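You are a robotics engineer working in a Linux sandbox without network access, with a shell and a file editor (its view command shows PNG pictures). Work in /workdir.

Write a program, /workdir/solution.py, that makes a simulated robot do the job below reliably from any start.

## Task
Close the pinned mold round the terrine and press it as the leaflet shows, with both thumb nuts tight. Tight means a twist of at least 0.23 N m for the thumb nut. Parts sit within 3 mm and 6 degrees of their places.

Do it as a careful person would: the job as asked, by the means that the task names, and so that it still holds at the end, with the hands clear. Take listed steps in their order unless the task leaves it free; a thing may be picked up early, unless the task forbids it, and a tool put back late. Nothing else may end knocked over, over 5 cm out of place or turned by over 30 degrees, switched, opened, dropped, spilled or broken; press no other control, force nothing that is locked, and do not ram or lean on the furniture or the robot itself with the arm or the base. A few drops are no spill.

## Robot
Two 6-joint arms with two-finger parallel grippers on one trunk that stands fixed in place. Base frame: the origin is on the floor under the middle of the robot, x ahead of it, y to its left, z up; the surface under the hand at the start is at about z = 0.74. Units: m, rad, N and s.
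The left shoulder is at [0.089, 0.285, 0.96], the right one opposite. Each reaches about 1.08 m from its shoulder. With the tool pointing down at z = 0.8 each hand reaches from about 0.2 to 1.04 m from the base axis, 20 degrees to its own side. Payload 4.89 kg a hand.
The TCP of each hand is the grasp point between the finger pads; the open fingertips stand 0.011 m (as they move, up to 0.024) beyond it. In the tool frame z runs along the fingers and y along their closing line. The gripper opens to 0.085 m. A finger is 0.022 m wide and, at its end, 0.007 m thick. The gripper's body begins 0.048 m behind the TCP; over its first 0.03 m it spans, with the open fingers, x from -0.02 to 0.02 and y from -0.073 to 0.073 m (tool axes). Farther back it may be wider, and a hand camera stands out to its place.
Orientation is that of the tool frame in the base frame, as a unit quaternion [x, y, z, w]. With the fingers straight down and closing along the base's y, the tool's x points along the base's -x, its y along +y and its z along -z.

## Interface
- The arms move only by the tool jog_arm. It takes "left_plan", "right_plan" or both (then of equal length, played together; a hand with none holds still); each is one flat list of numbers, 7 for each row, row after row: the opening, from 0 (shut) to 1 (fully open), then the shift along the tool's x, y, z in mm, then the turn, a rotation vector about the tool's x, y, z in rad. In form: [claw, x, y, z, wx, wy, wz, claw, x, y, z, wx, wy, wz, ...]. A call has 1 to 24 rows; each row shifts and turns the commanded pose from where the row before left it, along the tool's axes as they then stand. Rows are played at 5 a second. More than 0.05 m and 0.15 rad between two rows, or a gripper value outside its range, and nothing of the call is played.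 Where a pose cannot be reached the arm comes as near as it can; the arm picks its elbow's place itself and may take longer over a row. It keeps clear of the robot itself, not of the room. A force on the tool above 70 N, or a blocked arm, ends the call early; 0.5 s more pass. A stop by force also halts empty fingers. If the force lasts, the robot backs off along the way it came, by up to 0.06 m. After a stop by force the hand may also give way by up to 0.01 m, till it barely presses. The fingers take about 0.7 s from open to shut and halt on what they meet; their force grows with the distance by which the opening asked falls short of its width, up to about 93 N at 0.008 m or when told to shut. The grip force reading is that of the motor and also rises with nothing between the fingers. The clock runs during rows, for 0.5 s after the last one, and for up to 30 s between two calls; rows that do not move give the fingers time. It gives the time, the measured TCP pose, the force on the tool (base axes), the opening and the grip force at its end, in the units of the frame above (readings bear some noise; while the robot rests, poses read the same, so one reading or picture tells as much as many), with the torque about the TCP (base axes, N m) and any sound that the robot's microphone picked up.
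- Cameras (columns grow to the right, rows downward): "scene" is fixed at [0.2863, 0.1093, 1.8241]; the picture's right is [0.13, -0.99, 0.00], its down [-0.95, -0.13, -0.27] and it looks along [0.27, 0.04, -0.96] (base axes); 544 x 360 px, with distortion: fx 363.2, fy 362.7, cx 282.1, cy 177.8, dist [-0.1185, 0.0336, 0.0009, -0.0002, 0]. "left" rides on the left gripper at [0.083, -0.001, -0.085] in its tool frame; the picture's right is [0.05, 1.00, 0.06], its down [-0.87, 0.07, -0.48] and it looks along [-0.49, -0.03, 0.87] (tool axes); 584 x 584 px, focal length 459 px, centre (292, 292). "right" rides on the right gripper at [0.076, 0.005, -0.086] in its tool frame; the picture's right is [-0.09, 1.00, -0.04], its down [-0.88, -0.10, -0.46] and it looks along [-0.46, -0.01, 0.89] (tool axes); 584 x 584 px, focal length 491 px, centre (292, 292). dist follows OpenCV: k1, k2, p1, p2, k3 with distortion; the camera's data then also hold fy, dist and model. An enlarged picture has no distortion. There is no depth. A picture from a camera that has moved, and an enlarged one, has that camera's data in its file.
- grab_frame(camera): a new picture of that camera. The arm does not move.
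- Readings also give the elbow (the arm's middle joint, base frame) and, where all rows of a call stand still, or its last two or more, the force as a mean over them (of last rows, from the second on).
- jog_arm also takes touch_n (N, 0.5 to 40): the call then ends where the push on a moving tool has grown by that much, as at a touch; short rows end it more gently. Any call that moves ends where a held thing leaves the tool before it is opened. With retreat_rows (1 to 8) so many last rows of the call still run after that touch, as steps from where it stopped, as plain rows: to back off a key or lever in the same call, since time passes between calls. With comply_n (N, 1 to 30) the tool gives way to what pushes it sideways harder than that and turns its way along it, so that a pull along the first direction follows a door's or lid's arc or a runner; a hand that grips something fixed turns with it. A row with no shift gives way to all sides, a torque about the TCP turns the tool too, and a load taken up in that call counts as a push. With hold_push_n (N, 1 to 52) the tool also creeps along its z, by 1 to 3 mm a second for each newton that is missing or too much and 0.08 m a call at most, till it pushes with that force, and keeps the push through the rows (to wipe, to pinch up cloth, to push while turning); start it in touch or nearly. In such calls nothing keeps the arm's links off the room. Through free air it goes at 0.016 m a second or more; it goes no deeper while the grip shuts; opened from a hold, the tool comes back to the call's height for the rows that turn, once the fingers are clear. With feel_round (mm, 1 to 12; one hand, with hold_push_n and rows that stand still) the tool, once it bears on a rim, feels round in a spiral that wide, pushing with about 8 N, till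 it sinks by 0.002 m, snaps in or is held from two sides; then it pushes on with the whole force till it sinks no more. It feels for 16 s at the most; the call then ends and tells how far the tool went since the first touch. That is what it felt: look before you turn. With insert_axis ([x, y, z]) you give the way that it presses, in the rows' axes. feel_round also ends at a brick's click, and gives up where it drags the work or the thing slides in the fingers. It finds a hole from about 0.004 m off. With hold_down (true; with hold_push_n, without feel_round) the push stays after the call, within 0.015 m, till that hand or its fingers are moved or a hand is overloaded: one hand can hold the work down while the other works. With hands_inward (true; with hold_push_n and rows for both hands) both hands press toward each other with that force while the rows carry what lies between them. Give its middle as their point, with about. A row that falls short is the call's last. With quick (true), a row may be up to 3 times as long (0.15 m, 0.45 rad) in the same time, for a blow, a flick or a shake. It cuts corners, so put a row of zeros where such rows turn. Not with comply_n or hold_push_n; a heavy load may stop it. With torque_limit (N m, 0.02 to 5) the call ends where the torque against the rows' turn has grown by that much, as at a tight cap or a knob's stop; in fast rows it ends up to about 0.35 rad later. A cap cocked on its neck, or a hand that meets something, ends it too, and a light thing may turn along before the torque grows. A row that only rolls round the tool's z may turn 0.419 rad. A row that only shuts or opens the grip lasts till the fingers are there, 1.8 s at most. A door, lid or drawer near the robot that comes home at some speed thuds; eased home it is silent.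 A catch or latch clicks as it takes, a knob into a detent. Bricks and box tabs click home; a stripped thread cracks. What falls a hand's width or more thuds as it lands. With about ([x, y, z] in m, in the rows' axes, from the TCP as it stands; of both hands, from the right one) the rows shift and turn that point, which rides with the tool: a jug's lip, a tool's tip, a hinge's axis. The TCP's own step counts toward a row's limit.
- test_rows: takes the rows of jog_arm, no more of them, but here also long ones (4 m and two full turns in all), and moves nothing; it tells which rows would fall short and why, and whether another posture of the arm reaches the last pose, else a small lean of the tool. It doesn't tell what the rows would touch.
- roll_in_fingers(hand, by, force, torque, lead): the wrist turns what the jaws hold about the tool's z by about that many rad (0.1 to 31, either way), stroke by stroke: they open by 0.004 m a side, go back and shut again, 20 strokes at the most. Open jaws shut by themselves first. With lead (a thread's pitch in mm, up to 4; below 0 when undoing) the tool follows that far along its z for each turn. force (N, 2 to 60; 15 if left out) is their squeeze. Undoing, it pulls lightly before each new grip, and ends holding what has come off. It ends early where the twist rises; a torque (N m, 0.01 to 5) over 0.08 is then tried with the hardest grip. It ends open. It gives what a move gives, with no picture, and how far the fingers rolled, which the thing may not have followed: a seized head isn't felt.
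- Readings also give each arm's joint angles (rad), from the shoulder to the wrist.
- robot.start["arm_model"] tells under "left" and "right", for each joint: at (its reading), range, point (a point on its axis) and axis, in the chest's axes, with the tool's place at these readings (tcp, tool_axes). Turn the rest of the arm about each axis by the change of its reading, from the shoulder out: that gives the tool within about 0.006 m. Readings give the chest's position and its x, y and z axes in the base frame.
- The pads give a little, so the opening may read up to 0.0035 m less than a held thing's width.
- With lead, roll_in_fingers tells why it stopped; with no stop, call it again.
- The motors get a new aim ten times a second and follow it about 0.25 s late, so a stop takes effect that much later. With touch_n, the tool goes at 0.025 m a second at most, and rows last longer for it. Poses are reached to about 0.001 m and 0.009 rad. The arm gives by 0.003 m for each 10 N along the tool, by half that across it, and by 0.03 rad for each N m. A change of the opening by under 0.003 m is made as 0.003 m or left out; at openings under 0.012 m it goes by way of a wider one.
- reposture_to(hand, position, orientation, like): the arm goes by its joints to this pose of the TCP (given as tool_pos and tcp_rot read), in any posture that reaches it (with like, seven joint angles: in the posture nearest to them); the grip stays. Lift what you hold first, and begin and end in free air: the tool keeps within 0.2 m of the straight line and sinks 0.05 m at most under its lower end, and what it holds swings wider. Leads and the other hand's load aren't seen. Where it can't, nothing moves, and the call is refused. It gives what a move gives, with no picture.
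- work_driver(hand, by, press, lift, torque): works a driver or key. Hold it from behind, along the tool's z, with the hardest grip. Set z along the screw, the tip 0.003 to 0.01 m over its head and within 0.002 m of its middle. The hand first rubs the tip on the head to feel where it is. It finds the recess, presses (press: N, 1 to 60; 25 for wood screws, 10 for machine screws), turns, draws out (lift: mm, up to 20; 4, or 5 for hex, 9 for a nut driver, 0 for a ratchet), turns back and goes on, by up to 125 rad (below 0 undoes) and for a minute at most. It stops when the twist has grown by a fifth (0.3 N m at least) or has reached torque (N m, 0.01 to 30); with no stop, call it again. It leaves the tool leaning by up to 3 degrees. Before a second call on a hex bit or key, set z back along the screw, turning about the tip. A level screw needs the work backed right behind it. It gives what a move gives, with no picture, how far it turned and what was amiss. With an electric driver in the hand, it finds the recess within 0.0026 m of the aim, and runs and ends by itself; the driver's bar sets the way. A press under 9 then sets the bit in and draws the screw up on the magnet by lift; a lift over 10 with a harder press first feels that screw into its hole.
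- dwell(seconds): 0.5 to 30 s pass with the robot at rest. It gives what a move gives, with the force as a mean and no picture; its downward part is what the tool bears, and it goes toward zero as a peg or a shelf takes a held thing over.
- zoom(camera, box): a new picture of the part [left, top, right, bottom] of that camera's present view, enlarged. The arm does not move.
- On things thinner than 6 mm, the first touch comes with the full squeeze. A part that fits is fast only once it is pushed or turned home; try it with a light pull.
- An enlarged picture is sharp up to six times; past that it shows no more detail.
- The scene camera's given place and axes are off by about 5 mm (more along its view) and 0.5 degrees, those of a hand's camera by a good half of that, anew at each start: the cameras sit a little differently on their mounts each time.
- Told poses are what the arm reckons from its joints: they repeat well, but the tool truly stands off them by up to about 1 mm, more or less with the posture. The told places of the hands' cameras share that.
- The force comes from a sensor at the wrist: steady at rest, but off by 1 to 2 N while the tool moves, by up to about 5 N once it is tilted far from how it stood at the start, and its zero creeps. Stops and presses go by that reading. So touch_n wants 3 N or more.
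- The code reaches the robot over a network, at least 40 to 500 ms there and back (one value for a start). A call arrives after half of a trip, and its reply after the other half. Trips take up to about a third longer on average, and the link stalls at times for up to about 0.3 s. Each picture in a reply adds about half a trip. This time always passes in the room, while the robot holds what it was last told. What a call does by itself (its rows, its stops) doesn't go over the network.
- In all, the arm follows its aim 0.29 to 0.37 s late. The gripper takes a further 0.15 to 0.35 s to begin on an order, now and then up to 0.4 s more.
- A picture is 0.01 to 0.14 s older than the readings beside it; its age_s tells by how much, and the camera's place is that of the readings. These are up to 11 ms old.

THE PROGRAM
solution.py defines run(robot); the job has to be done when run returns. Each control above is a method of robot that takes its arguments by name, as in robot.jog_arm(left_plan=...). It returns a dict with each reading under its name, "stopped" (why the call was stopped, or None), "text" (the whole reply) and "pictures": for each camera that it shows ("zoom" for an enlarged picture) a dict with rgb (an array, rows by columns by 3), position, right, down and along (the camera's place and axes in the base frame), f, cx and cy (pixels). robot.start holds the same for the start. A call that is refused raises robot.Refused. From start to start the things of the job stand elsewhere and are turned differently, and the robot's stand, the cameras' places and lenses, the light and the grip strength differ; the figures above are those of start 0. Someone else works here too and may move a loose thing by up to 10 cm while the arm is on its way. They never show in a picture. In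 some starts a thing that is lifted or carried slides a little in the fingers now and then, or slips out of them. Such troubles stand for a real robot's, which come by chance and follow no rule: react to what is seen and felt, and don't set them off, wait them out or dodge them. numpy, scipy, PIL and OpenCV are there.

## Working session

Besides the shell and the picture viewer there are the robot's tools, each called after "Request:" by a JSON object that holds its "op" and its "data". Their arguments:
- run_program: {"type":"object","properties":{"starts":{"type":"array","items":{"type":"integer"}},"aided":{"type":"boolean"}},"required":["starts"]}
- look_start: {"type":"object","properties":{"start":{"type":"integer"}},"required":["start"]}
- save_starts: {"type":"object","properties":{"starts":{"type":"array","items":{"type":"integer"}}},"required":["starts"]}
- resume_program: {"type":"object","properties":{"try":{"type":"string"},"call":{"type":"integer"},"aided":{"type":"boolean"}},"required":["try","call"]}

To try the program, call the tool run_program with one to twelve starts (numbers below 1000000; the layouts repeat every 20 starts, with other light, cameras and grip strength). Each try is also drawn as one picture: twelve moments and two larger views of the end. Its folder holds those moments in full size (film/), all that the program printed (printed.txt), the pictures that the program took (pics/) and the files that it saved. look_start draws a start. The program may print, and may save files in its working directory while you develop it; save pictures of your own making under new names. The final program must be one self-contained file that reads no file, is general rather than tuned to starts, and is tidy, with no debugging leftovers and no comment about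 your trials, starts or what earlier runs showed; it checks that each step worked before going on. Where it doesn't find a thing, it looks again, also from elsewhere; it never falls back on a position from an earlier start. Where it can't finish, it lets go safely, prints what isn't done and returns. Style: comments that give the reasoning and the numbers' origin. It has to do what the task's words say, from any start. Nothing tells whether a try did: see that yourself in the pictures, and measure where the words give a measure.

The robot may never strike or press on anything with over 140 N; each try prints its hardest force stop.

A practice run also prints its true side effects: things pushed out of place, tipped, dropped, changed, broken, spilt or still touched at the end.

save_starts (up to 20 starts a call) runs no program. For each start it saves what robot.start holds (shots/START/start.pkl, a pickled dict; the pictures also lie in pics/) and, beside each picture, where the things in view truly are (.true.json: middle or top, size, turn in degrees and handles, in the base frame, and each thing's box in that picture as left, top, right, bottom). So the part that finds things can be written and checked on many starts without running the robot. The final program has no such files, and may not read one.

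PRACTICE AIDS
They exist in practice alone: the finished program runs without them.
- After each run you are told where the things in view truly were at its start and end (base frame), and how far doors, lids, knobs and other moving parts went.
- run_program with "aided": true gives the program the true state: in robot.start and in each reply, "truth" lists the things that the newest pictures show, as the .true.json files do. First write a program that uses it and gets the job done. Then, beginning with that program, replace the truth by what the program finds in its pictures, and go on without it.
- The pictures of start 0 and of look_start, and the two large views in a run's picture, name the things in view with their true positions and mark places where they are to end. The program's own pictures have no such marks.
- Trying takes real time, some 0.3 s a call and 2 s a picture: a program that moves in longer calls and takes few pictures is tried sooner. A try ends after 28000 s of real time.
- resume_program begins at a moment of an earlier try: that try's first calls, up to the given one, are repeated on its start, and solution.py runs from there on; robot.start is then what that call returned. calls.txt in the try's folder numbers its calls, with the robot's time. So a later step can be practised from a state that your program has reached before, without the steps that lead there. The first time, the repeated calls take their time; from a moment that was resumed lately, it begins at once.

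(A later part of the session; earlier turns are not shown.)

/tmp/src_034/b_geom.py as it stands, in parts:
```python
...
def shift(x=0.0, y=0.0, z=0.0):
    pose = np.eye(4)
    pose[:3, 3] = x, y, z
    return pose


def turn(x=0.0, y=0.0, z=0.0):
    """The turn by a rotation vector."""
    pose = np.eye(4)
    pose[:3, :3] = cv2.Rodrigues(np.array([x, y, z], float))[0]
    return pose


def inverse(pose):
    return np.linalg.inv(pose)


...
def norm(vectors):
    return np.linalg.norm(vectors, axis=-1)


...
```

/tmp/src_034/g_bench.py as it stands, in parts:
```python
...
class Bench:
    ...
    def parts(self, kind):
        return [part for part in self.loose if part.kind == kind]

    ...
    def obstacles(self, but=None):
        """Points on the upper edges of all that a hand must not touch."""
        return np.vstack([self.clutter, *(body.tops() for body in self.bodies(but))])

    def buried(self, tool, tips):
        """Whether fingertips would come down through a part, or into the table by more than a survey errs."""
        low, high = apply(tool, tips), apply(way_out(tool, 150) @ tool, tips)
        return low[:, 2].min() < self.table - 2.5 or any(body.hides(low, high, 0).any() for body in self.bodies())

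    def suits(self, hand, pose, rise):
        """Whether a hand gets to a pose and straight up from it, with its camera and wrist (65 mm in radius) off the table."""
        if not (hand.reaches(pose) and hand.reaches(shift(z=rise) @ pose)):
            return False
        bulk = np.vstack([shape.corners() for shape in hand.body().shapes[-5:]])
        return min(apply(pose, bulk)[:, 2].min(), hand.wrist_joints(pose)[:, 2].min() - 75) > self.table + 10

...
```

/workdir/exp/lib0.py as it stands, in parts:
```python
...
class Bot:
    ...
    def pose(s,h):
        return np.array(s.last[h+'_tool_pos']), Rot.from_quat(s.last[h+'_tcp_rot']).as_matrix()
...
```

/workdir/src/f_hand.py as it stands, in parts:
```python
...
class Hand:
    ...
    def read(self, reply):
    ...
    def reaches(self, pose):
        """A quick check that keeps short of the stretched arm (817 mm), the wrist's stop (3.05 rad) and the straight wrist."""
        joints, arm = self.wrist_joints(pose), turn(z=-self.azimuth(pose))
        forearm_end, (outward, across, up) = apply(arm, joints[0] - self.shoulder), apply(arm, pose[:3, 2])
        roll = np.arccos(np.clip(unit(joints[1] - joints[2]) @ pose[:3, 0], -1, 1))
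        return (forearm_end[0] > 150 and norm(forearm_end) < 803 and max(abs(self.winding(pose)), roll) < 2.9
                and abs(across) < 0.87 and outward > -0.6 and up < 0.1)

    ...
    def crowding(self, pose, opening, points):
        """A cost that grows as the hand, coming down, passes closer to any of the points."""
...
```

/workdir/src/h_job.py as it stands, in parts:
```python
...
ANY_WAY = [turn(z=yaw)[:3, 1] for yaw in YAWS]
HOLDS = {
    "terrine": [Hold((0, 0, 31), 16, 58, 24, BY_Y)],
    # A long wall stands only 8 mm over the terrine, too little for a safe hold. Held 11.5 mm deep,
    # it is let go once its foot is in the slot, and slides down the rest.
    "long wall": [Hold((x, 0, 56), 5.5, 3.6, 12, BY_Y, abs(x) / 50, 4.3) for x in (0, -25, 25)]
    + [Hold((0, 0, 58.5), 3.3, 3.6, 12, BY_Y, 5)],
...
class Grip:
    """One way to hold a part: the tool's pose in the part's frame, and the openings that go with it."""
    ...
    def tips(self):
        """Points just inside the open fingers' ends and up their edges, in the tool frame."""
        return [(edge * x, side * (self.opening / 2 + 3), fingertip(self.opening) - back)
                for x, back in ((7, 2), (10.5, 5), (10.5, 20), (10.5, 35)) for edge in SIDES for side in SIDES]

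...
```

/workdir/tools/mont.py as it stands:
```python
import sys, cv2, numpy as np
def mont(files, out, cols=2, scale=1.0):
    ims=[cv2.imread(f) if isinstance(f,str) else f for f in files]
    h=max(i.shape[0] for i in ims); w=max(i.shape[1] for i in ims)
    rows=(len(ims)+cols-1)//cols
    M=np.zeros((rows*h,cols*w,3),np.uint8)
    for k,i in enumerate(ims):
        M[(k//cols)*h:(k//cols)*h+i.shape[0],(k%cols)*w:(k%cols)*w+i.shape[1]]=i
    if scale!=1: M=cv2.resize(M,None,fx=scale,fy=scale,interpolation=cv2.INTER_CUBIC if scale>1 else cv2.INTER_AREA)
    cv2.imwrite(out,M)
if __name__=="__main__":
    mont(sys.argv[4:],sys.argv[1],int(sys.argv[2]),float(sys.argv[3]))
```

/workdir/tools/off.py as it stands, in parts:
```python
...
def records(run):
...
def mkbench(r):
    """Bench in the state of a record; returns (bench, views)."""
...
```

View /workdir/runs/040_start80/film.png

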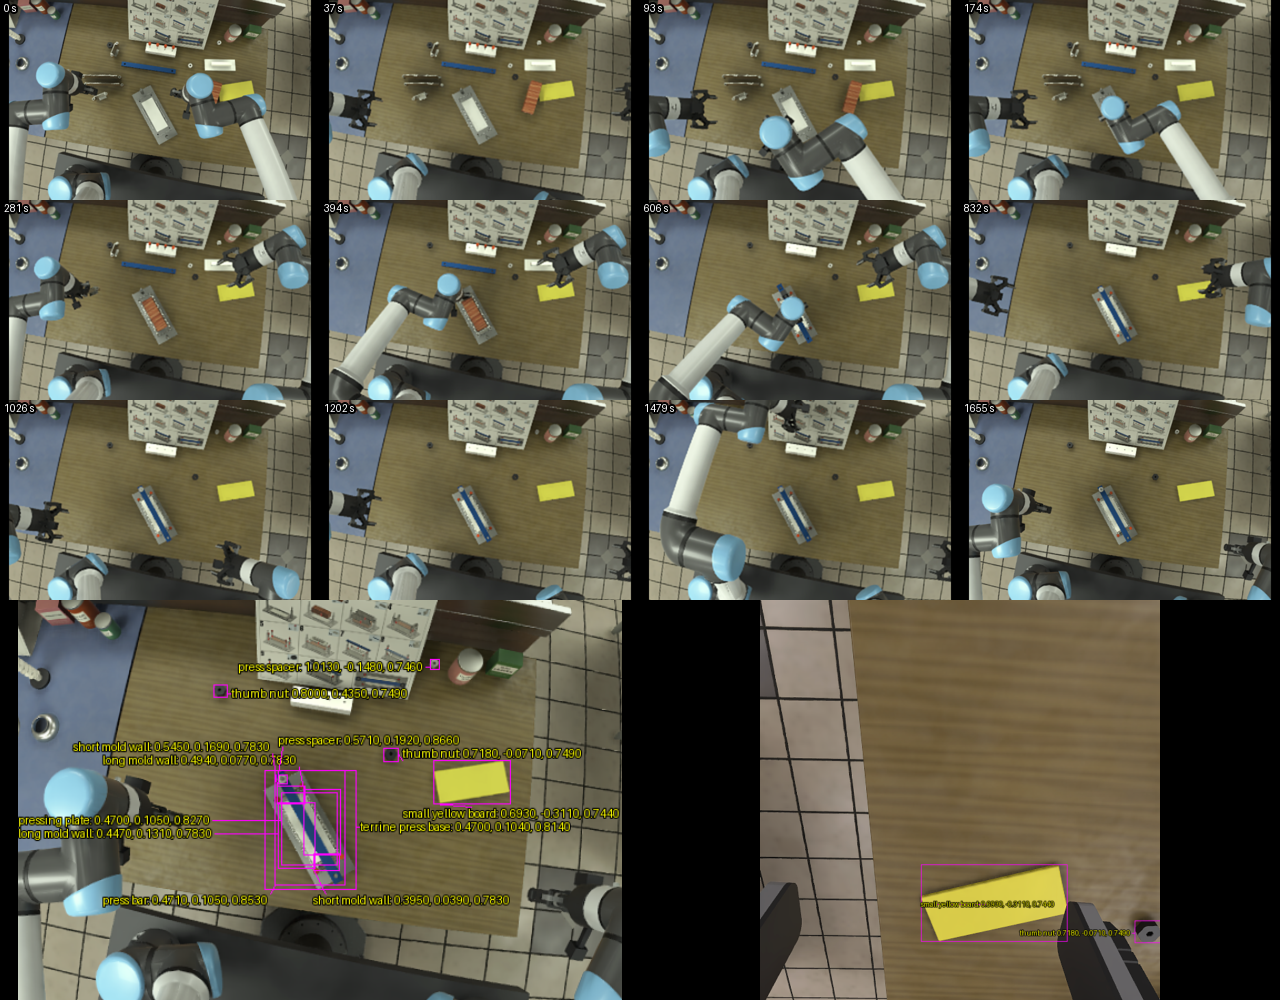

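```bash
cd /workdir; cat tools/off.py | head -50; sed -n '/^def hand_shapes/,/^def [a-z_]*(/p' src/c_parts.py | head -40; sed -n '/^def way_out/,/^def /p' src/*.py | head -12
```

```text
import sys, pickle, glob, time, os
for f in sorted(glob.glob('/workdir/src/*.py')): exec(compile(open(f).read(),f,'exec'))
sys.path.insert(0,'/workdir/tools')
from mont import mont
np.set_printoptions(precision=2,suppress=True,linewidth=200)
class FakeHand:
    def __init__(s,start,h):
        T=shift(*1000*np.array(start[h+'_tool_pos'])); T[:3,:3]=Rotation.from_quat(start[h+'_tcp_rot']).as_matrix()
        s.told_mount=inverse(T)@camera_pose(start['pictures'][h]); s.mount=Unknown(s.told_mount,[3,3,7,.006,.006,.006]); s.opening=85.1; s.name=h
def draw(view,lines,zoom=1):
    im=cv2.resize(view.rgb[...,::-1],None,fx=zoom,fy=zoom,interpolation=cv2.INTER_CUBIC)
    im=np.clip(im*min(2.0,110/np.median(im)),0,255).astype(np.uint8)
    for l in lines:
        if l.view is view:
            for p,w in zip(l.pixels(),l.support()): cv2.circle(im,tuple(np.round(((p+.5)*zoom-.5)*8).astype(int)),7,(0,255,0) if w>0.4 else (0,0,255),-1,cv2.LINE_AA,3)
    return im
import json, types
def records(run):
    d=f'/workdir/runs/{run}'
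    files=dict(zip([int(l.split()[0]) for l in open(d+'/calls.txt') if 'zoom' in l],sorted(glob.glob(d+'/pics/*_zoom.png'),key=lambda f:(len(f),f))))
    out=[]
    with open(d+'/rec.pkl','rb') as f:
        while True:
            try: r=pickle.load(f)
            except EOFError: break
            for v in r['views']: v['file']=files.get(v['n'])
            r['run']=run; out.append(r)
    return out
def mkview(v,hand=None):
    H=hand or types.SimpleNamespace(told_mount=v['told'],mount=Unknown(v['mount'],[3,3,7,.006,.006,.006]),name=v['h'])
    H.opening=v['opening']
    V=View(dict(v['pic'],rgb=cv2.imread(v['file'])[...,::-1]),H); V.error=Unknown(v['error'],0); V.truth=v['truth']; V.rgb=cv2.imread(v['file'])[...,::-1]
    return V

class FakeRobot:
    Refused=KeyError
    def __init__(s): s.start=pickle.load(open('/workdir/shots/0/start.pkl','rb'))
def mkbench(r):
    """Bench in the state of a record; returns (bench, views)."""
    B=Bench(FakeRobot()); H={h.name:h for h in B.hands}
    for v in r['views']:
        h=H[v['h']]; h.told_mount=v['told']; h.mount=Unknown(v['mount'],[3,3,7,.006,.006,.006])
    views=[mkview(v,H[v['h']]) for v in r['views']]
    if r.get('base') is not None:
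        B.set_base(r['size'],r['base']); B.table=r['table']
        B.loose=[Body(k,B.shapes[k],p) for k,p in r['loose']]; B.placed=[Body(k,B.shapes[k],p) for k,p in r['placed']]
    if 'clutter' in r: B.clutter=r['clutter']
    return B,views
def hand_shapes(opening, camera):
    """The gripper in its tool frame, from the pads up to the wrist, as its side views show it."""
    tip, half = fingertip(opening), opening / 2
    shapes = [Pad(opening, side) for side in SIDES]
    for side in SIDES:
        shapes += [Box((-8, side * (half + 2), tip - 45), (8, side * (half + 14), tip - 6)),
                   Box((-19.5, side * min(half + 1, max(half - 12, 7)), -70), (19.5, side * (half + 14), tip - 38))]
        for share in np.linspace(0, 1, 5):
            out = (1 - share) * (half + 33) + share * (63 + opening / 8.5)
            low = (1 - share) * (tip - 42) - share * 60
            shapes.append(Box((-13.5, side * half, -100), (13.5, side * out, low)))
    return shapes + [Box((-20, -43, -105), (20, 43, -48)), Box((-56, -18, -122), (-30, 18, -79)),
                     Tube(0, 0, 40, -200, -100), Tube(0, 0, 60, -300, -190),
                     Box(camera + [-18, -16, -32], camera + [24, 16, 5])]


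class Body:
    """A thing in the room. Its pose may be a function, to follow what a fit is still working out."""

    def __init__(self, kind, shapes, pose):
        self.kind, self.shapes, self.pose = kind, shapes, pose

    def now(self):
        return self.pose() if callable(self.pose) else self.pose

    def at(self, pose):
        return Body(self.kind, self.shapes, pose)

    def corners(self):
        return np.vstack([shape.corners() for shape in self.shapes])

    def edges(self, eye, step):
        """The edge points in sight from an eye, in the body's frame, and the edges' directions there."""
        eye = apply(inverse(self.now()), eye)
        pieces = [piece for shape in self.shapes for piece in shape.edges(eye, step)]
        points, along = (np.vstack(column) for column in zip(*pieces))
        hidden = np.zeros(len(points), bool)
        for shape in self.shapes:
            hidden |= shape.hides(points, eye - points, -shape.slack)
        return points[~hidden], along[~hidden]
def way_out(tool, height):
    """The shift that lifts the fingers by a height in their pads' plane, or straight up if that plane is nearly level."""
    closing = tool[:3, 1] * (abs(tool[2, 1]) < 0.75)
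    return shift(*height * ([0, 0, 1] - closing[2] * closing) / (1 - closing[2] ** 2))


def stroke(start, end, step):
```

```bash
cd /workdir; cat > /tmp/a80.py <<'E'
exec(open('/workdir/tools/off.py').read())
R=[x for x in records('040_start80') if x['tag']=='survey']
B,views=mkbench(R[1]); part=B.parts('spacer')[0]; pts=B.obstacles(part); print(B.table,B.size,part.pose[:3,3])
c=pts[norm(pts[:,:2]-part.pose[:2,3])<260]
im=np.full((600,1200,3),255,np.uint8)
for p in c:
    d=p-part.pose[:3,3]; col=tuple(int(v) for v in cv2.applyColorMap(np.uint8([[min(d[2],255)]]),cv2.COLORMAP_JET)[0,0])
    cv2.circle(im,(int(300-d[1]*1.1),int(300-d[0]*1.1)),3,col,-1); cv2.circle(im,(int(900-d[1]*1.1),int(550-d[2]*1.1)),3,col,-1)
cv2.circle(im,(300,300),12,(0,0,0),2);cv2.circle(im,(900,550),12,(0,0,0),2); cv2.imwrite('/workdir/v/a.png',im)
h=B.hands[1]
for lean in np.radians([0,10,20,26,32,38,45]):
    s=f'{np.degrees(lean):3.0f} '
    for cl in ANY_WAY:
        g=Grip(B.size,HOLDS['spacer'][0],cl,lean); t=part.pose@g.tool
        s+=f" {np.degrees(np.arctan2(t[1,0],t[0,0])):4.0f}:"+('r' if h.reaches(t) else '-')+('s' if B.suits(h,t,60) else '-')+('B' if B.buried(t,g.tips()) else '.')+f'{h.crowding(t,g.opening,pts):<3.0f}'
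    print(s)
E
python3 /tmp/a80.py
```

```text
738.995350278051 1.0502476742660956 [1013.22 -148.81  739.63]
  0   180:--.100 -150:--.100 -120:--.100  -90:--.100  -60:--.100  -30:--.100   -0:--.100   30:--.100   60:--.100   90:--.100  120:--.100  150:--.100
 10  -180:--.100 -150:--.100 -120:--.100  -90:--.100  -60:--.100  -30:--.100   -0:--.100   30:--.100   60:--.100   90:--.100  120:--.100  150:--.100
 20  -180:--.100 -150:--.100 -120:--.100  -90:--.100  -60:--.100  -30:--.100   -0:--.100   30:rs.100   60:--.100   90:--.100  120:--.100  150:--.100
 26  -180:--.100 -150:--.100 -120:--.100  -90:--.100  -60:--.100  -30:--.100   -0:--.100   30:rs.100   60:--.100   90:--.100  120:--.100  150:--.100
 32  -180:--.100 -150:--.100 -120:--.100  -90:--.100  -60:--.100  -30:rs.100   -0:--.100   30:rs.100   60:rs.100   90:--.100  120:--.100  150:--.100
 38  -180:--.100 -150:--.100 -120:--.100  -90:--.100  -60:--.100  -30:rs.100   -0:--.100   30:rs.100   60:rs.100   90:--.100  120:--.100  150:--.100
 45  -180:--.100 -150:--.100 -120:--.100  -90:--.100  -60:--.100  -30:rs.100   -0:--.100   30:rs.100   60:rs.100   90:--.100  120:--.100  150:--.100
```

View /workdir/v/a.png

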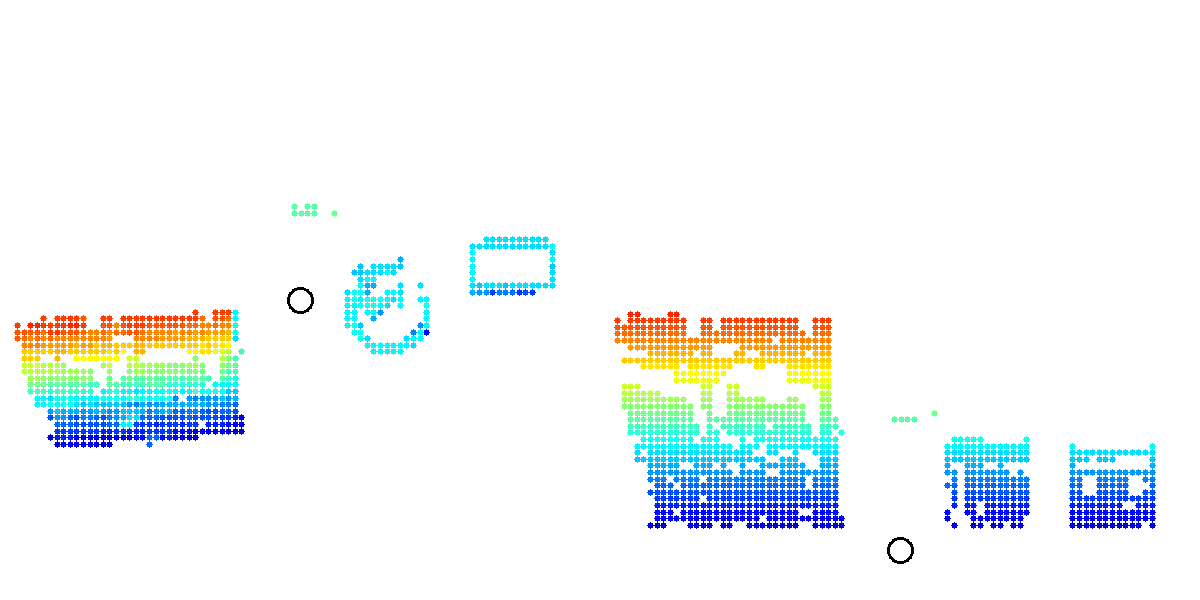

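```bash
cd /workdir; cat > /tmp/b80.py <<'E'
exec(open('/workdir/tools/off.py').read())
R=[x for x in records('040_start80') if x['tag']=='survey']
B,views=mkbench(R[1]); part=B.parts('spacer')[0]; pts=B.obstacles(part)
h=B.hands[1]; P=shift(*part.pose[:3,3])
for side in (0,-12,12,-24,24):
  out=[]
  for lean in range(-75,76,5):
    for yaw in range(0,360,10):
        g=Grip(B.size,HOLDS['spacer'][0],turn(z=np.radians(yaw))[:3,1],np.radians(lean)); t=P@g.tool@g.pinch@turn(np.radians(side))@inverse(g.pinch)
        if B.suits(h,t,60):
            c=h.crowding(t,g.opening,pts)
            if c<100: out.append((lean,yaw,c))
  print(side,out)
E
python3 /tmp/b80.py
```

```text
0 []
-12 []
12 [(20, 140, 6)]
-24 [(-15, 310, 2)]
24 [(-15, 70, 6), (-10, 70, 2), (5, 110, 6), (5, 120, 0.3), (5, 130, 6), (10, 120, 0.3), (10, 130, 2), (15, 120, 2), (15, 130, 2)]
```

```bash
cd /workdir; tools/build.sh; cat src/a_head.py; grep -nE '^\s*#|"""' src/b_geom.py src/c_parts.py src/d_vision.py src/e_chart.py | sed 's/^src\/[a-z_]*.py:[0-9]*: *//' | grep -v -- '-----' | cut -c1-150; grep -niE "start [0-9]|trial|debug|earlier run|practice|truth|open\(|imwrite|TODO" solution.py; python3 -m pyflakes solution.py 2>&1 | head; awk 'length>132' solution.py | wc -l
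```

```text
1740 solution.py
"""Closes the pinned mold round the terrine and presses it, in the leaflet's order."""

import collections
import contextlib
import functools
import itertools

import cv2
import numpy as np
from scipy.spatial import KDTree
from scipy.spatial.transform import Rotation

# Poses: 4 x 4 matrices, with all lengths in millimetres
"""The turn by a rotation vector."""
"""How far two poses differ, 100 mm from their origins."""
"""The shift that lifts the fingers by a height in their pads' plane, or straight up if that plane is nearly level."""
"""Evenly spread points of a straight edge, each with the edge's direction."""
"""A box between two corners, its edges rounded by a radius."""
"""The edges that face an eye. A rounded edge shows where the line of sight grazes it."""
"""Which rays, each from its point to the eye, pass through the solid."""
"""An upright cylinder, with the radii of the bores that show on its ends."""
# The parts of the press and the gripper, as boxes and cylinders
# The proportions were measured in close-ups, on a base 290 mm long. All parts grow
# and shrink with the base, so its measured length gives every other size.
# The leaflet's steps, in its order: each part with its seats in the base's frame.
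# How often a part looks the same in one full turn (0: it is round).
# How parts come to lie on the table: a pin on its head and its tip, a nut on two of its lobes,
# the plate on its edge and its rib.
"""How a part may lie on or against other things, in steps that a fit can bridge."""
"""Each part stands on z = 0, its length along x. A short wall has its knuckles on the y axis."""
"""How far the fingertips stand beyond the TCP: they swing on 57.5 mm links, from 11 to 24 mm."""
"""A finger's pad, 22 x 37.5 mm with 5 mm corners at its tip: 1.5 mm of dark rubber on 5.1 mm of grey metal."""
"""The edges that the hand's own camera sees."""
"""The gripper in its tool frame, from the pads up to the wrist, as its side views show it."""
"""A thing in the room. Its pose may be a function, to follow what a fit is still working out."""
"""The edge points in sight from an eye, in the body's frame, and the edges' directions there."""
"""The body turned as given, and set on z = 0 with its middle over the origin."""
"""Points on all edges that show from straight above, in the room's frame."""
"""The edges of the body's upper faces, which show from anywhere above, and their directions, in the room's frame."""
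# Its rounded rims are faint, but the streaks of the rashers across its top are not.
"""Which points the body passes within a gap of, if it comes down to its pose from that far off."""
"""Which points lie in or under the body."""
# Seeing: the parts' edges are laid over the pictures and moved until they match
# A change of log colour per pixel that counts as half an edge; wood grain stays well below it.
# Red against green tells meat from wood, and from a yellow board too.
# Below the first match an outline has only found the chance edges of other things; the second leaves no doubt.
"""Edges in two channels: their strength (0 to 1) times the cosine and the sine of twice their normal's angle."""
"""A hand camera's picture, with the pose and the opening that the hand had."""
# The told centre counts from the picture's corner, OpenCV from the first pixel's middle.
# The logarithm makes edges independent of the exposure; the offset tames the grain in the dark.
"""What of its own hand can get in the camera's way."""
"""Known things close to the lens, which fix the camera's place on the hand."""
"""Slopes that show only where the colour of meat ends, going outward from a point. Streaks of fat are closed over."""
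"""The picture laid onto a plane's grid, and a mask of the cells that it truly shows."""
"""A pose known to within a spread: three shifts, three turns and a growth, about a pivot frame."""
"""The edge points of one body that one view should show."""
# A point about every sixth pixel: closer ones would share their noise.
"""How the points move in the picture with one of an unknown's seven numbers."""
"""For each point, the way along its normal to the likeliest edge, and that edge's strength."""
"""The pixels with their edges' directions, of which 10 degrees count as much as a pixel."""
"""Drops the points on edges that a tree of known features already accounts for."""
"""The share of the outlines that lies on edges of the pictures.
"""
"""Tries a grid of offsets and keeps the best, so that a fit does not settle on a neighbouring edge."""
# Of two equally good offsets the smaller one wins.
"""Robust least squares on the edges' distances, each unknown held to its spread."""
# Points of one edge share their errors, hence less than a full weight each.
"""Fits the first body and its unknown after each of ever wider scans, keeps the best fit and gives its match.
"""
# A wider scan has more chance edges to pick from, so it has to do clearly better.
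# Searching the table
"""Pictures laid onto level planes. The edges that lie in a plane fall together from all views."""
"""For each direction, how strong an edge (in percent) lies within a cell of each place, at every second cell."""
# Half a blank view is counted in, so that an edge which only one view shows weighs less.
# Edges on, in or under a known body are left out.
"""The places of the clear edges in a plane."""
"""The poses, best first, in which most of a resting body's rims lie on edges, away from the other bodies."""
"""Points on whatever stands on the table, from two pictures taken side by side at one height."""
# On the table's plane a point shifts by more the higher it is; the floor shifts the other way.
python3.13: No module named pyflakes
0
```

```bash
cd /workdir; cp solution.py /tmp/final_041.py; cp -r src /tmp/src_041
```

```text
(no output)
```

Request:
{"op": "run_program", "data": {"starts": [85,86,88,90,93,94,95,97]}}

```text
start 85: the program ran to its end; ended at 1446 s after 625 calls; force stops 0; side effects: none; picture: runs/041_start85/film.png
truly, at the start (base frame, m): terrine press base middle [0.46, -0.04, 0.802], turned 90.0 degrees; pork terrine middle [0.421, -0.412, 0.763], turned -18.0 degrees; long mold wall middle [0.419, 0.31, 0.764], turned -81.0 degrees; long mold wall middle [0.547, 0.228, 0.764], turned -86.0 degrees; short mold wall middle [0.706, 0.172, 0.764], turned -85.0 degrees; short mold wall middle [0.656, 0.245, 0.764], turned -68.0 degrees; mold pin middle [0.759, 0.066, 0.781], turned -96.0 degrees; mold pin middle [0.755, 0.028, 0.781], turned -96.0 degrees; mold pin middle [0.749, -0.01, 0.781], turned -96.0 degrees; mold pin middle [0.747, -0.048, 0.781], turned -96.0 degrees; pressing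 plate middle [0.631, -0.343, 0.752], turned -98.0 degrees; press bar middle [0.685, -0.043, 0.74], turned -84.0 degrees; press spacer middle [0.557, -0.122, 0.74], turned -121.0 degrees; press spacer middle [0.834, 0.231, 0.74], turned -19.0 degrees; thumb nut middle [0.725, -0.261, 0.742], turned 65.0 degrees; thumb nut middle [0.78, -0.4, 0.742], turned 81.0 degrees
truly, at the end (base frame, m): terrine press base middle [0.46, -0.04, 0.802], turned 90.0 degrees; long mold wall middle [0.493, -0.04, 0.773], turned -90.0 degrees; long mold wall middle [0.428, -0.04, 0.773], turned -90.0 degrees; short mold wall middle [0.461, 0.05, 0.773], turned 91.0 degrees; short mold wall middle [0.46, -0.131, 0.773], turned -91.0 degrees; mold pin middle [0.493, 0.053, 0.779], turned -120.0 degrees; mold pin middle [0.428, 0.053, 0.779], turned -88.0 degrees; mold pin middle [0.493, -0.133, 0.779], turned -121.0 degrees; mold pin middle [0.427, -0.132, 0.779], turned -153.0 degrees; pressing plate middle [0.46, -0.04, 0.813], turned -90.0 degrees; press bar middle [0.461, -0.04, 0.838], turned -90.0 degrees; press spacer middle [0.46, -0.162, 0.849], turned -151.0 degrees; press spacer middle [0.461, 0.082, 0.849], turned -50.0 degrees; thumb nut middle [0.46, -0.162, 0.863], turned -60.0 degrees; thumb nut middle [0.461, 0.082, 0.863], turned -10.0 degrees; small yellow board middle [0.511, -0.331, 0.738], turned -107.0 degrees
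Setback: the nut is not where it was
Setback: the nut is not where it should be
The mold is closed and pressed, and both thumb nuts are tight.

start 86: the program ran to its end; ended at 1196 s after 533 calls; force stops 0; side effects: none; picture: runs/041_start86/film.png
truly, at the start (base frame, m): terrine press base middle [0.559, -0.058, 0.817], turned -87.0 degrees; pork terrine middle [0.799, -0.429, 0.769], turned -174.0 degrees; long mold wall middle [0.519, 0.242, 0.776], turned -86.0 degrees; long mold wall middle [0.615, 0.226, 0.776], turned -98.0 degrees; short mold wall middle [0.692, 0.32, 0.776], turned 151.0 degrees; short mold wall middle [0.34, -0.007, 0.776], turned 136.0 degrees; mold pin middle [0.75, -0.03, 0.795], turned -91.0 degrees; mold pin middle [0.75, -0.072, 0.795], turned -91.0 degrees; mold pin middle [0.749, -0.113, 0.795], turned -91.0 degrees; mold pin middle [0.749, -0.155, 0.795], turned -91.0 degrees; pressing plate middle [0.653, -0.405, 0.764], turned 83.0 degrees; press bar middle [0.692, 0.01, 0.75], turned -101.0 degrees; press spacer middle [0.827, -0.315, 0.75], turned -82.0 degrees; press spacer middle [0.75, 0.018, 0.75], turned 82.0 degrees; thumb nut middle [0.727, -0.246, 0.753], turned -13.0 degrees; thumb nut middle [0.803, 0.242, 0.753], turned -21.0 degrees
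truly, at the end (base frame, m): terrine press base middle [0.558, -0.059, 0.817], turned -87.0 degrees; long mold wall middle [0.522, -0.061, 0.786], turned -88.0 degrees; long mold wall middle [0.592, -0.057, 0.786], turned -87.0 degrees; short mold wall middle [0.561, -0.157, 0.786], turned -88.0 degrees; short mold wall middle [0.553, 0.039, 0.786], turned 92.0 degrees; mold pin middle [0.587, 0.043, 0.793], turned -88.0 degrees; mold pin middle [0.526, -0.16, 0.793], turned -87.0 degrees; mold pin middle [0.517, 0.04, 0.793], turned -27.0 degrees; mold pin middle [0.596, -0.157, 0.793], turned -59.0 degrees; pressing plate middle [0.558, -0.059, 0.83], turned 92.0 degrees; press bar middle [0.557, -0.059, 0.856], turned -87.0 degrees; press spacer middle [0.563, -0.19, 0.868], turned -48.0 degrees; press spacer middle [0.551, 0.072, 0.868], turned 54.0 degrees; thumb nut middle [0.563, -0.19, 0.883], turned -134.0 degrees; thumb nut middle [0.552, 0.073, 0.883], turned -174.0 degrees; small yellow board middle [0.513, -0.356, 0.748], turned -115.0 degrees
Setback: the plate is not where it was
The mold is closed and pressed, and both thumb nuts are tight.

start 88: the program ran to its end; ended at 1345 s after 563 calls; force stops 0; side effects: none; picture: runs/041_start88/film.png
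truly, at the start (base frame, m): terrine press base middle [0.482, -0.021, 0.819], turned -28.0 degrees; pork terrine middle [0.394, -0.312, 0.775], turned -20.0 degrees; long mold wall middle [0.572, 0.304, 0.777], turned -102.0 degrees; long mold wall middle [0.639, 0.298, 0.777], turned -109.0 degrees; short mold wall middle [0.433, 0.179, 0.777], turned 180.0 degrees; short mold wall middle [0.745, 0.382, 0.777], turned -70.0 degrees; mold pin middle [0.772, -0.036, 0.796], turned -106.0 degrees; mold pin middle [0.761, -0.078, 0.796], turned -106.0 degrees; mold pin middle [0.748, -0.117, 0.796], turned -106.0 degrees; mold pin middle [0.737, -0.158, 0.796], turned -106.0 degrees; pressing plate middle [0.67, -0.305, 0.764], turned -95.0 degrees; press bar middle [0.681, 0.026, 0.751], turned -93.0 degrees; press spacer middle [0.724, 0.281, 0.751], turned -136.0 degrees; press spacer middle [0.79, 0.091, 0.751], turned 40.0 degrees; thumb nut middle [0.863, 0.293, 0.753], turned 83.0 degrees; thumb nut middle [0.77, -0.269, 0.753], turned -125.0 degrees
truly, at the end (base frame, m): terrine press base middle [0.482, -0.02, 0.819], turned -28.0 degrees; long mold wall middle [0.499, 0.012, 0.788], turned -28.0 degrees; long mold wall middle [0.466, -0.052, 0.788], turned 152.0 degrees; short mold wall middle [0.395, 0.027, 0.788], turned 152.0 degrees; short mold wall middle [0.57, -0.066, 0.788], turned -27.0 degrees; mold pin middle [0.376, -0.004, 0.794], turned -90.0 degrees; mold pin middle [0.556, -0.099, 0.794], turned -149.0 degrees; mold pin middle [0.589, -0.035, 0.794], turned -88.0 degrees; mold pin middle [0.409, 0.06, 0.794], turned -58.0 degrees; pressing plate middle [0.482, -0.02, 0.832], turned -28.0 degrees; press bar middle [0.483, -0.021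, 0.858], turned -28.0 degrees; press spacer middle [0.601, -0.083, 0.871], turned -162.0 degrees; press spacer middle [0.364, 0.042, 0.871], turned 12.0 degrees; thumb nut middle [0.6, -0.083, 0.886], turned 41.0 degrees; thumb nut middle [0.364, 0.042, 0.886], turned -85.0 degrees; small yellow board middle [0.474, -0.354, 0.749], turned 67.0 degrees
Setback: the left hand met something on its way
The mold is closed and pressed, and both thumb nuts are tight.

start 90: the program ran to its end; ended at 1163 s after 450 calls; force stops 0; side effects: none; picture: runs/041_start90/film.png
truly, at the start (base frame, m): terrine press base middle [0.51, -0.001, 0.797], turned -3.0 degrees; pork terrine middle [0.688, -0.352, 0.753], turned -112.0 degrees; long mold wall middle [0.647, 0.297, 0.76], turned -89.0 degrees; long mold wall middle [0.77, 0.281, 0.76], turned -128.0 degrees; short mold wall middle [0.754, 0.148, 0.76], turned -82.0 degrees; short mold wall middle [0.63, 0.142, 0.76], turned -3.0 degrees; mold pin middle [0.846, -0.042, 0.777], turned -98.0 degrees; mold pin middle [0.841, -0.079, 0.777], turned -98.0 degrees; mold pin middle [0.835, -0.117, 0.777], turned -98.0 degrees; mold pin middle [0.83, -0.154, 0.777], turned -98.0 degrees; pressing plate middle [0.433, -0.306, 0.754], turned -3.0 degrees; press bar middle [0.726, -0.067, 0.736], turned -68.0 degrees; press spacer middle [0.877, -0.303, 0.736], turned -164.0 degrees; press spacer middle [0.647, -0.255, 0.736], turned -104.0 degrees; thumb nut middle [0.854, 0.244, 0.739], turned 115.0 degrees; thumb nut middle [0.444, 0.213, 0.739], turned -125.0 degrees
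truly, at the end (base frame, m): terrine press base middle [0.507, -0.001, 0.797], turned -5.0 degrees; long mold wall middle [0.51, 0.031, 0.769], turned 175.0 degrees; long mold wall middle [0.504, -0.033, 0.769], turned 175.0 degrees; short mold wall middle [0.418, 0.007, 0.769], turned 175.0 degrees; short mold wall middle [0.595, -0.008, 0.769], turned -4.0 degrees; mold pin middle [0.6, 0.023, 0.775], turned -65.0 degrees; mold pin middle [0.596, -0.04, 0.775], turned -65.0 degrees; mold pin middle [0.42, 0.039, 0.775], turned -4.0 degrees; mold pin middle [0.414, -0.025, 0.775], turned -66.0 degrees; pressing plate middle [0.507, -0.001, 0.809], turned -5.0 degrees; press bar middle [0.507, -0.001, 0.832], turned -5.0 degrees; press spacer middle [0.625, -0.011, 0.844], turned -107.0 degrees; press spacer middle [0.387, 0.008, 0.844], turned -79.0 degrees; thumb nut middle [0.626, -0.011, 0.857], turned 118.0 degrees; thumb nut middle [0.387, 0.009, 0.857], turned 146.0 degrees; small yellow board middle [0.483, -0.244, 0.734], turned -58.0 degrees
The mold is closed and pressed, and both thumb nuts are tight.

start 93: the program ran to its end; ended at 1154 s after 482 calls; force stops 0; side effects: none; picture: runs/041_start93/film.png
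truly, at the start (base frame, m): terrine press base middle [0.538, -0.088, 0.801], turned 60.0 degrees; pork terrine middle [0.651, -0.473, 0.761], turned -66.0 degrees; long mold wall middle [0.648, 0.184, 0.761], turned -97.0 degrees; long mold wall middle [0.719, 0.238, 0.761], turned -98.0 degrees; short mold wall middle [0.835, 0.19, 0.761], turned 12.0 degrees; short mold wall middle [0.461, 0.18, 0.761], turned 138.0 degrees; mold pin middle [0.875, -0.014, 0.779], turned -89.0 degrees; mold pin middle [0.877, -0.054, 0.779], turned -89.0 degrees; mold pin middle [0.878, -0.094, 0.779], turned -89.0 degrees; mold pin middle [0.878, -0.134, 0.779], turned -89.0 degrees; pressing plate middle [0.774, -0.392, 0.749], turned -98.0 degrees; press bar middle [0.784, -0.127, 0.736], turned 87.0 degrees; press spacer middle [0.867, -0.366, 0.736], turned 87.0 degrees; press spacer middle [0.746, 0.193, 0.736], turned -70.0 degrees; thumb nut middle [0.907, -0.458, 0.739], turned -84.0 degrees; thumb nut middle [0.82, 0.118, 0.739], turned -120.0 degrees
truly, at the end (base frame, m): terrine press base middle [0.538, -0.088, 0.801], turned 60.0 degrees; long mold wall middle [0.567, -0.106, 0.771], turned -120.0 degrees; long mold wall middle [0.508, -0.072, 0.771], turned -120.0 degrees; short mold wall middle [0.49, -0.17, 0.771], turned -120.0 degrees; short mold wall middle [0.585, -0.007, 0.771], turned 59.0 degrees; mold pin middle [0.46, -0.155, 0.777], turned -30.0 degrees; mold pin middle [0.616, -0.022, 0.777], turned -29.0 degrees; mold pin middle [0.518, -0.189, 0.777], turned -90.0 degrees; mold pin middle [0.557, 0.012, 0.777], turned -30.0 degrees; pressing plate middle [0.538, -0.088, 0.813], turned -120.0 degrees; press bar middle [0.537, -0.088,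 0.838], turned 60.0 degrees; press spacer middle [0.475, -0.199, 0.85], turned 118.0 degrees; press spacer middle [0.6, 0.022, 0.85], turned -97.0 degrees; thumb nut middle [0.601, 0.022, 0.865], turned -52.0 degrees; thumb nut middle [0.474, -0.199, 0.865], turned 135.0 degrees; small yellow board middle [0.636, -0.345, 0.734], turned -98.0 degrees
The mold is closed and pressed, and both thumb nuts are tight.

start 94: the program ran to its end; ended at 1532 s after 669 calls; force stops 0; side effects: none; picture: runs/041_start94/film.png
truly, at the start (base frame, m): terrine press base middle [0.506, -0.041, 0.807], turned -172.0 degrees; pork terrine middle [0.785, -0.375, 0.759], turned 88.0 degrees; long mold wall middle [0.585, 0.267, 0.766], turned -74.0 degrees; long mold wall middle [0.702, 0.219, 0.766], turned -73.0 degrees; short mold wall middle [0.474, 0.116, 0.766], turned -24.0 degrees; short mold wall middle [0.841, 0.186, 0.766], turned 119.0 degrees; mold pin middle [0.82, 0.037, 0.784], turned -96.0 degrees; mold pin middle [0.816, -0.002, 0.784], turned -96.0 degrees; mold pin middle [0.811, -0.043, 0.784], turned -96.0 degrees; mold pin middle [0.807, -0.085, 0.784], turned -96.0 degrees; pressing plate middle [0.544, -0.411, 0.759], turned 173.0 degrees; press bar middle [0.698, -0.147, 0.74], turned -87.0 degrees; press spacer middle [0.837, 0.107, 0.74], turned -158.0 degrees; press spacer middle [0.646, -0.257, 0.74], turned 4.0 degrees; thumb nut middle [0.746, -0.233, 0.743], turned 104.0 degrees; thumb nut middle [0.582, -0.213, 0.743], turned -155.0 degrees
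truly, at the end (base frame, m): terrine press base middle [0.505, -0.041, 0.807], turned -172.0 degrees; long mold wall middle [0.51, -0.076, 0.776], turned -173.0 degrees; long mold wall middle [0.501, -0.007, 0.776], turned -172.0 degrees; short mold wall middle [0.601, -0.028, 0.776], turned 8.0 degrees; short mold wall middle [0.41, -0.054, 0.776], turned -173.0 degrees; mold pin middle [0.403, -0.02, 0.782], turned -82.0 degrees; mold pin middle [0.412, -0.089, 0.782], turned -52.0 degrees; mold pin middle [0.599, 0.007, 0.782], turned -54.0 degrees; mold pin middle [0.608, -0.062, 0.782], turned -81.0 degrees; pressing plate middle [0.505, -0.041, 0.819], turned -172.0 degrees; press bar middle [0.505, -0.04, 0.844], turned 8.0 degrees; press spacer middle [0.378, -0.058, 0.857], turned 180.0 degrees; press spacer middle [0.634, -0.024, 0.857], turned 11.0 degrees; thumb nut middle [0.634, -0.024, 0.871], turned 17.0 degrees; thumb nut middle [0.377, -0.058, 0.871], turned 15.0 degrees; small yellow board middle [0.638, -0.432, 0.738], turned -124.0 degrees
Setback: the nut is not where it should be
Setback: the right arm fell short
The mold is closed and pressed, and both thumb nuts are tight.

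start 95: the program ran to its end; ended at 1163 s after 484 calls; force stops 0; side effects: none; picture: runs/041_start95/film.png
truly, at the start (base frame, m): terrine press base middle [0.454, 0.043, 0.8], turned 45.0 degrees; pork terrine middle [0.695, -0.336, 0.756], turned 120.0 degrees; long mold wall middle [0.565, 0.303, 0.762], turned -86.0 degrees; long mold wall middle [0.656, 0.294, 0.762], turned -102.0 degrees; short mold wall middle [0.606, 0.223, 0.762], turned 179.0 degrees; short mold wall middle [0.778, 0.306, 0.762], turned -34.0 degrees; mold pin middle [0.76, -0.029, 0.779], turned -66.0 degrees; mold pin middle [0.775, -0.063, 0.779], turned -66.0 degrees; mold pin middle [0.79, -0.097, 0.779], turned -66.0 degrees; pressing plate middle [0.414, -0.203, 0.759], turned -171.0 degrees; press bar middle [0.657, 0.113, 0.739], turned -106.0 degrees; press spacer middle [0.467, 0.264, 0.739], turned -106.0 degrees; press spacer middle [0.752, 0.186, 0.739], turned 52.0 degrees; thumb nut middle [0.804, -0.306, 0.741], turned 59.0 degrees; thumb nut middle [0.708, -0.232, 0.741], turned 178.0 degrees; small yellow board middle [0.435, -0.244, 0.737], turned -94.0 degrees
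truly, at the end (base frame, m): terrine press base middle [0.451, 0.041, 0.8], turned 46.0 degrees; long mold wall middle [0.474, 0.019, 0.772], turned -135.0 degrees; long mold wall middle [0.429, 0.064, 0.772], turned -135.0 degrees; short mold wall middle [0.513, 0.104, 0.772], turned 45.0 degrees; short mold wall middle [0.39, -0.022, 0.772], turned -135.0 degrees; mold pin middle [0.493, 0.128, 0.777], turned -14.0 degrees; mold pin middle [0.365, -0.001, 0.777], turned -46.0 degrees; pressing plate middle [0.452, 0.041, 0.811], turned -134.0 degrees; press bar middle [0.451, 0.041, 0.834], turned -135.0 degrees; press spacer middle [0.534, 0.125, 0.845], turned -120.0 degrees; press spacer middle [0.368, -0.043, 0.845], turned 7.0 degrees; thumb nut middle [0.369, -0.044, 0.859], turned 152.0 degrees; thumb nut middle [0.534, 0.126, 0.859], turned -93.0 degrees; small yellow board middle [0.435, -0.244, 0.737], turned -94.0 degrees
The mold is closed and pressed, and both thumb nuts are tight.

start 97: the program ran to its end; ended at 1183 s after 463 calls; force stops 0; side effects: none; picture: runs/041_start97/film.png
truly, at the start (base frame, m): terrine press base middle [0.585, -0.082, 0.807], turned 142.0 degrees; pork terrine middle [0.807, -0.406, 0.76], turned -117.0 degrees; long mold wall middle [0.655, 0.213, 0.767], turned -105.0 degrees; long mold wall middle [0.735, 0.188, 0.767], turned -74.0 degrees; short mold wall middle [0.571, 0.25, 0.767], turned -162.0 degrees; short mold wall middle [0.862, 0.162, 0.767], turned -2.0 degrees; mold pin middle [0.872, -0.072, 0.785], turned -104.0 degrees; mold pin middle [0.864, -0.111, 0.785], turned -104.0 degrees; mold pin middle [0.855, -0.15, 0.785], turned -104.0 degrees; mold pin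 middle [0.845, -0.188, 0.785], turned -104.0 degrees; pressing plate middle [0.563, -0.394, 0.761], turned 2.0 degrees; press bar middle [0.795, -0.098, 0.742], turned -100.0 degrees; press spacer middle [0.776, 0.228, 0.742], turned -177.0 degrees; press spacer middle [0.973, -0.423, 0.742], turned 79.0 degrees; thumb nut middle [0.923, 0.168, 0.745], turned -28.0 degrees; thumb nut middle [0.867, -0.246, 0.745], turned 39.0 degrees
truly, at the end (base frame, m): 
The mold is closed and pressed, and both thumb nuts are tight.
```

```bash
cd /workdir; cmp solution.py /tmp/final_041.py && echo same; ls runs/041_start97/film | tail -5; python3 - <<'E'
import cv2,glob,numpy as np
rows=[]
for s in (97,95):
    f=sorted(glob.glob(f'/workdir/runs/041_start{s}/pics/*_zoom.png'),key=lambda f:(len(f),f))
    rows.append(np.hstack([cv2.resize(cv2.imread(x),(400,400))[::-1,::-1] for x in (f[-1],f[-2],f[-7],f[-8])]))
cv2.imwrite('/workdir/v/a.png',np.vstack(rows))
E
```

```text
same
07_421s.png
08_581s.png
09_718s.png
10_1069s.png
11_1183s.png
```

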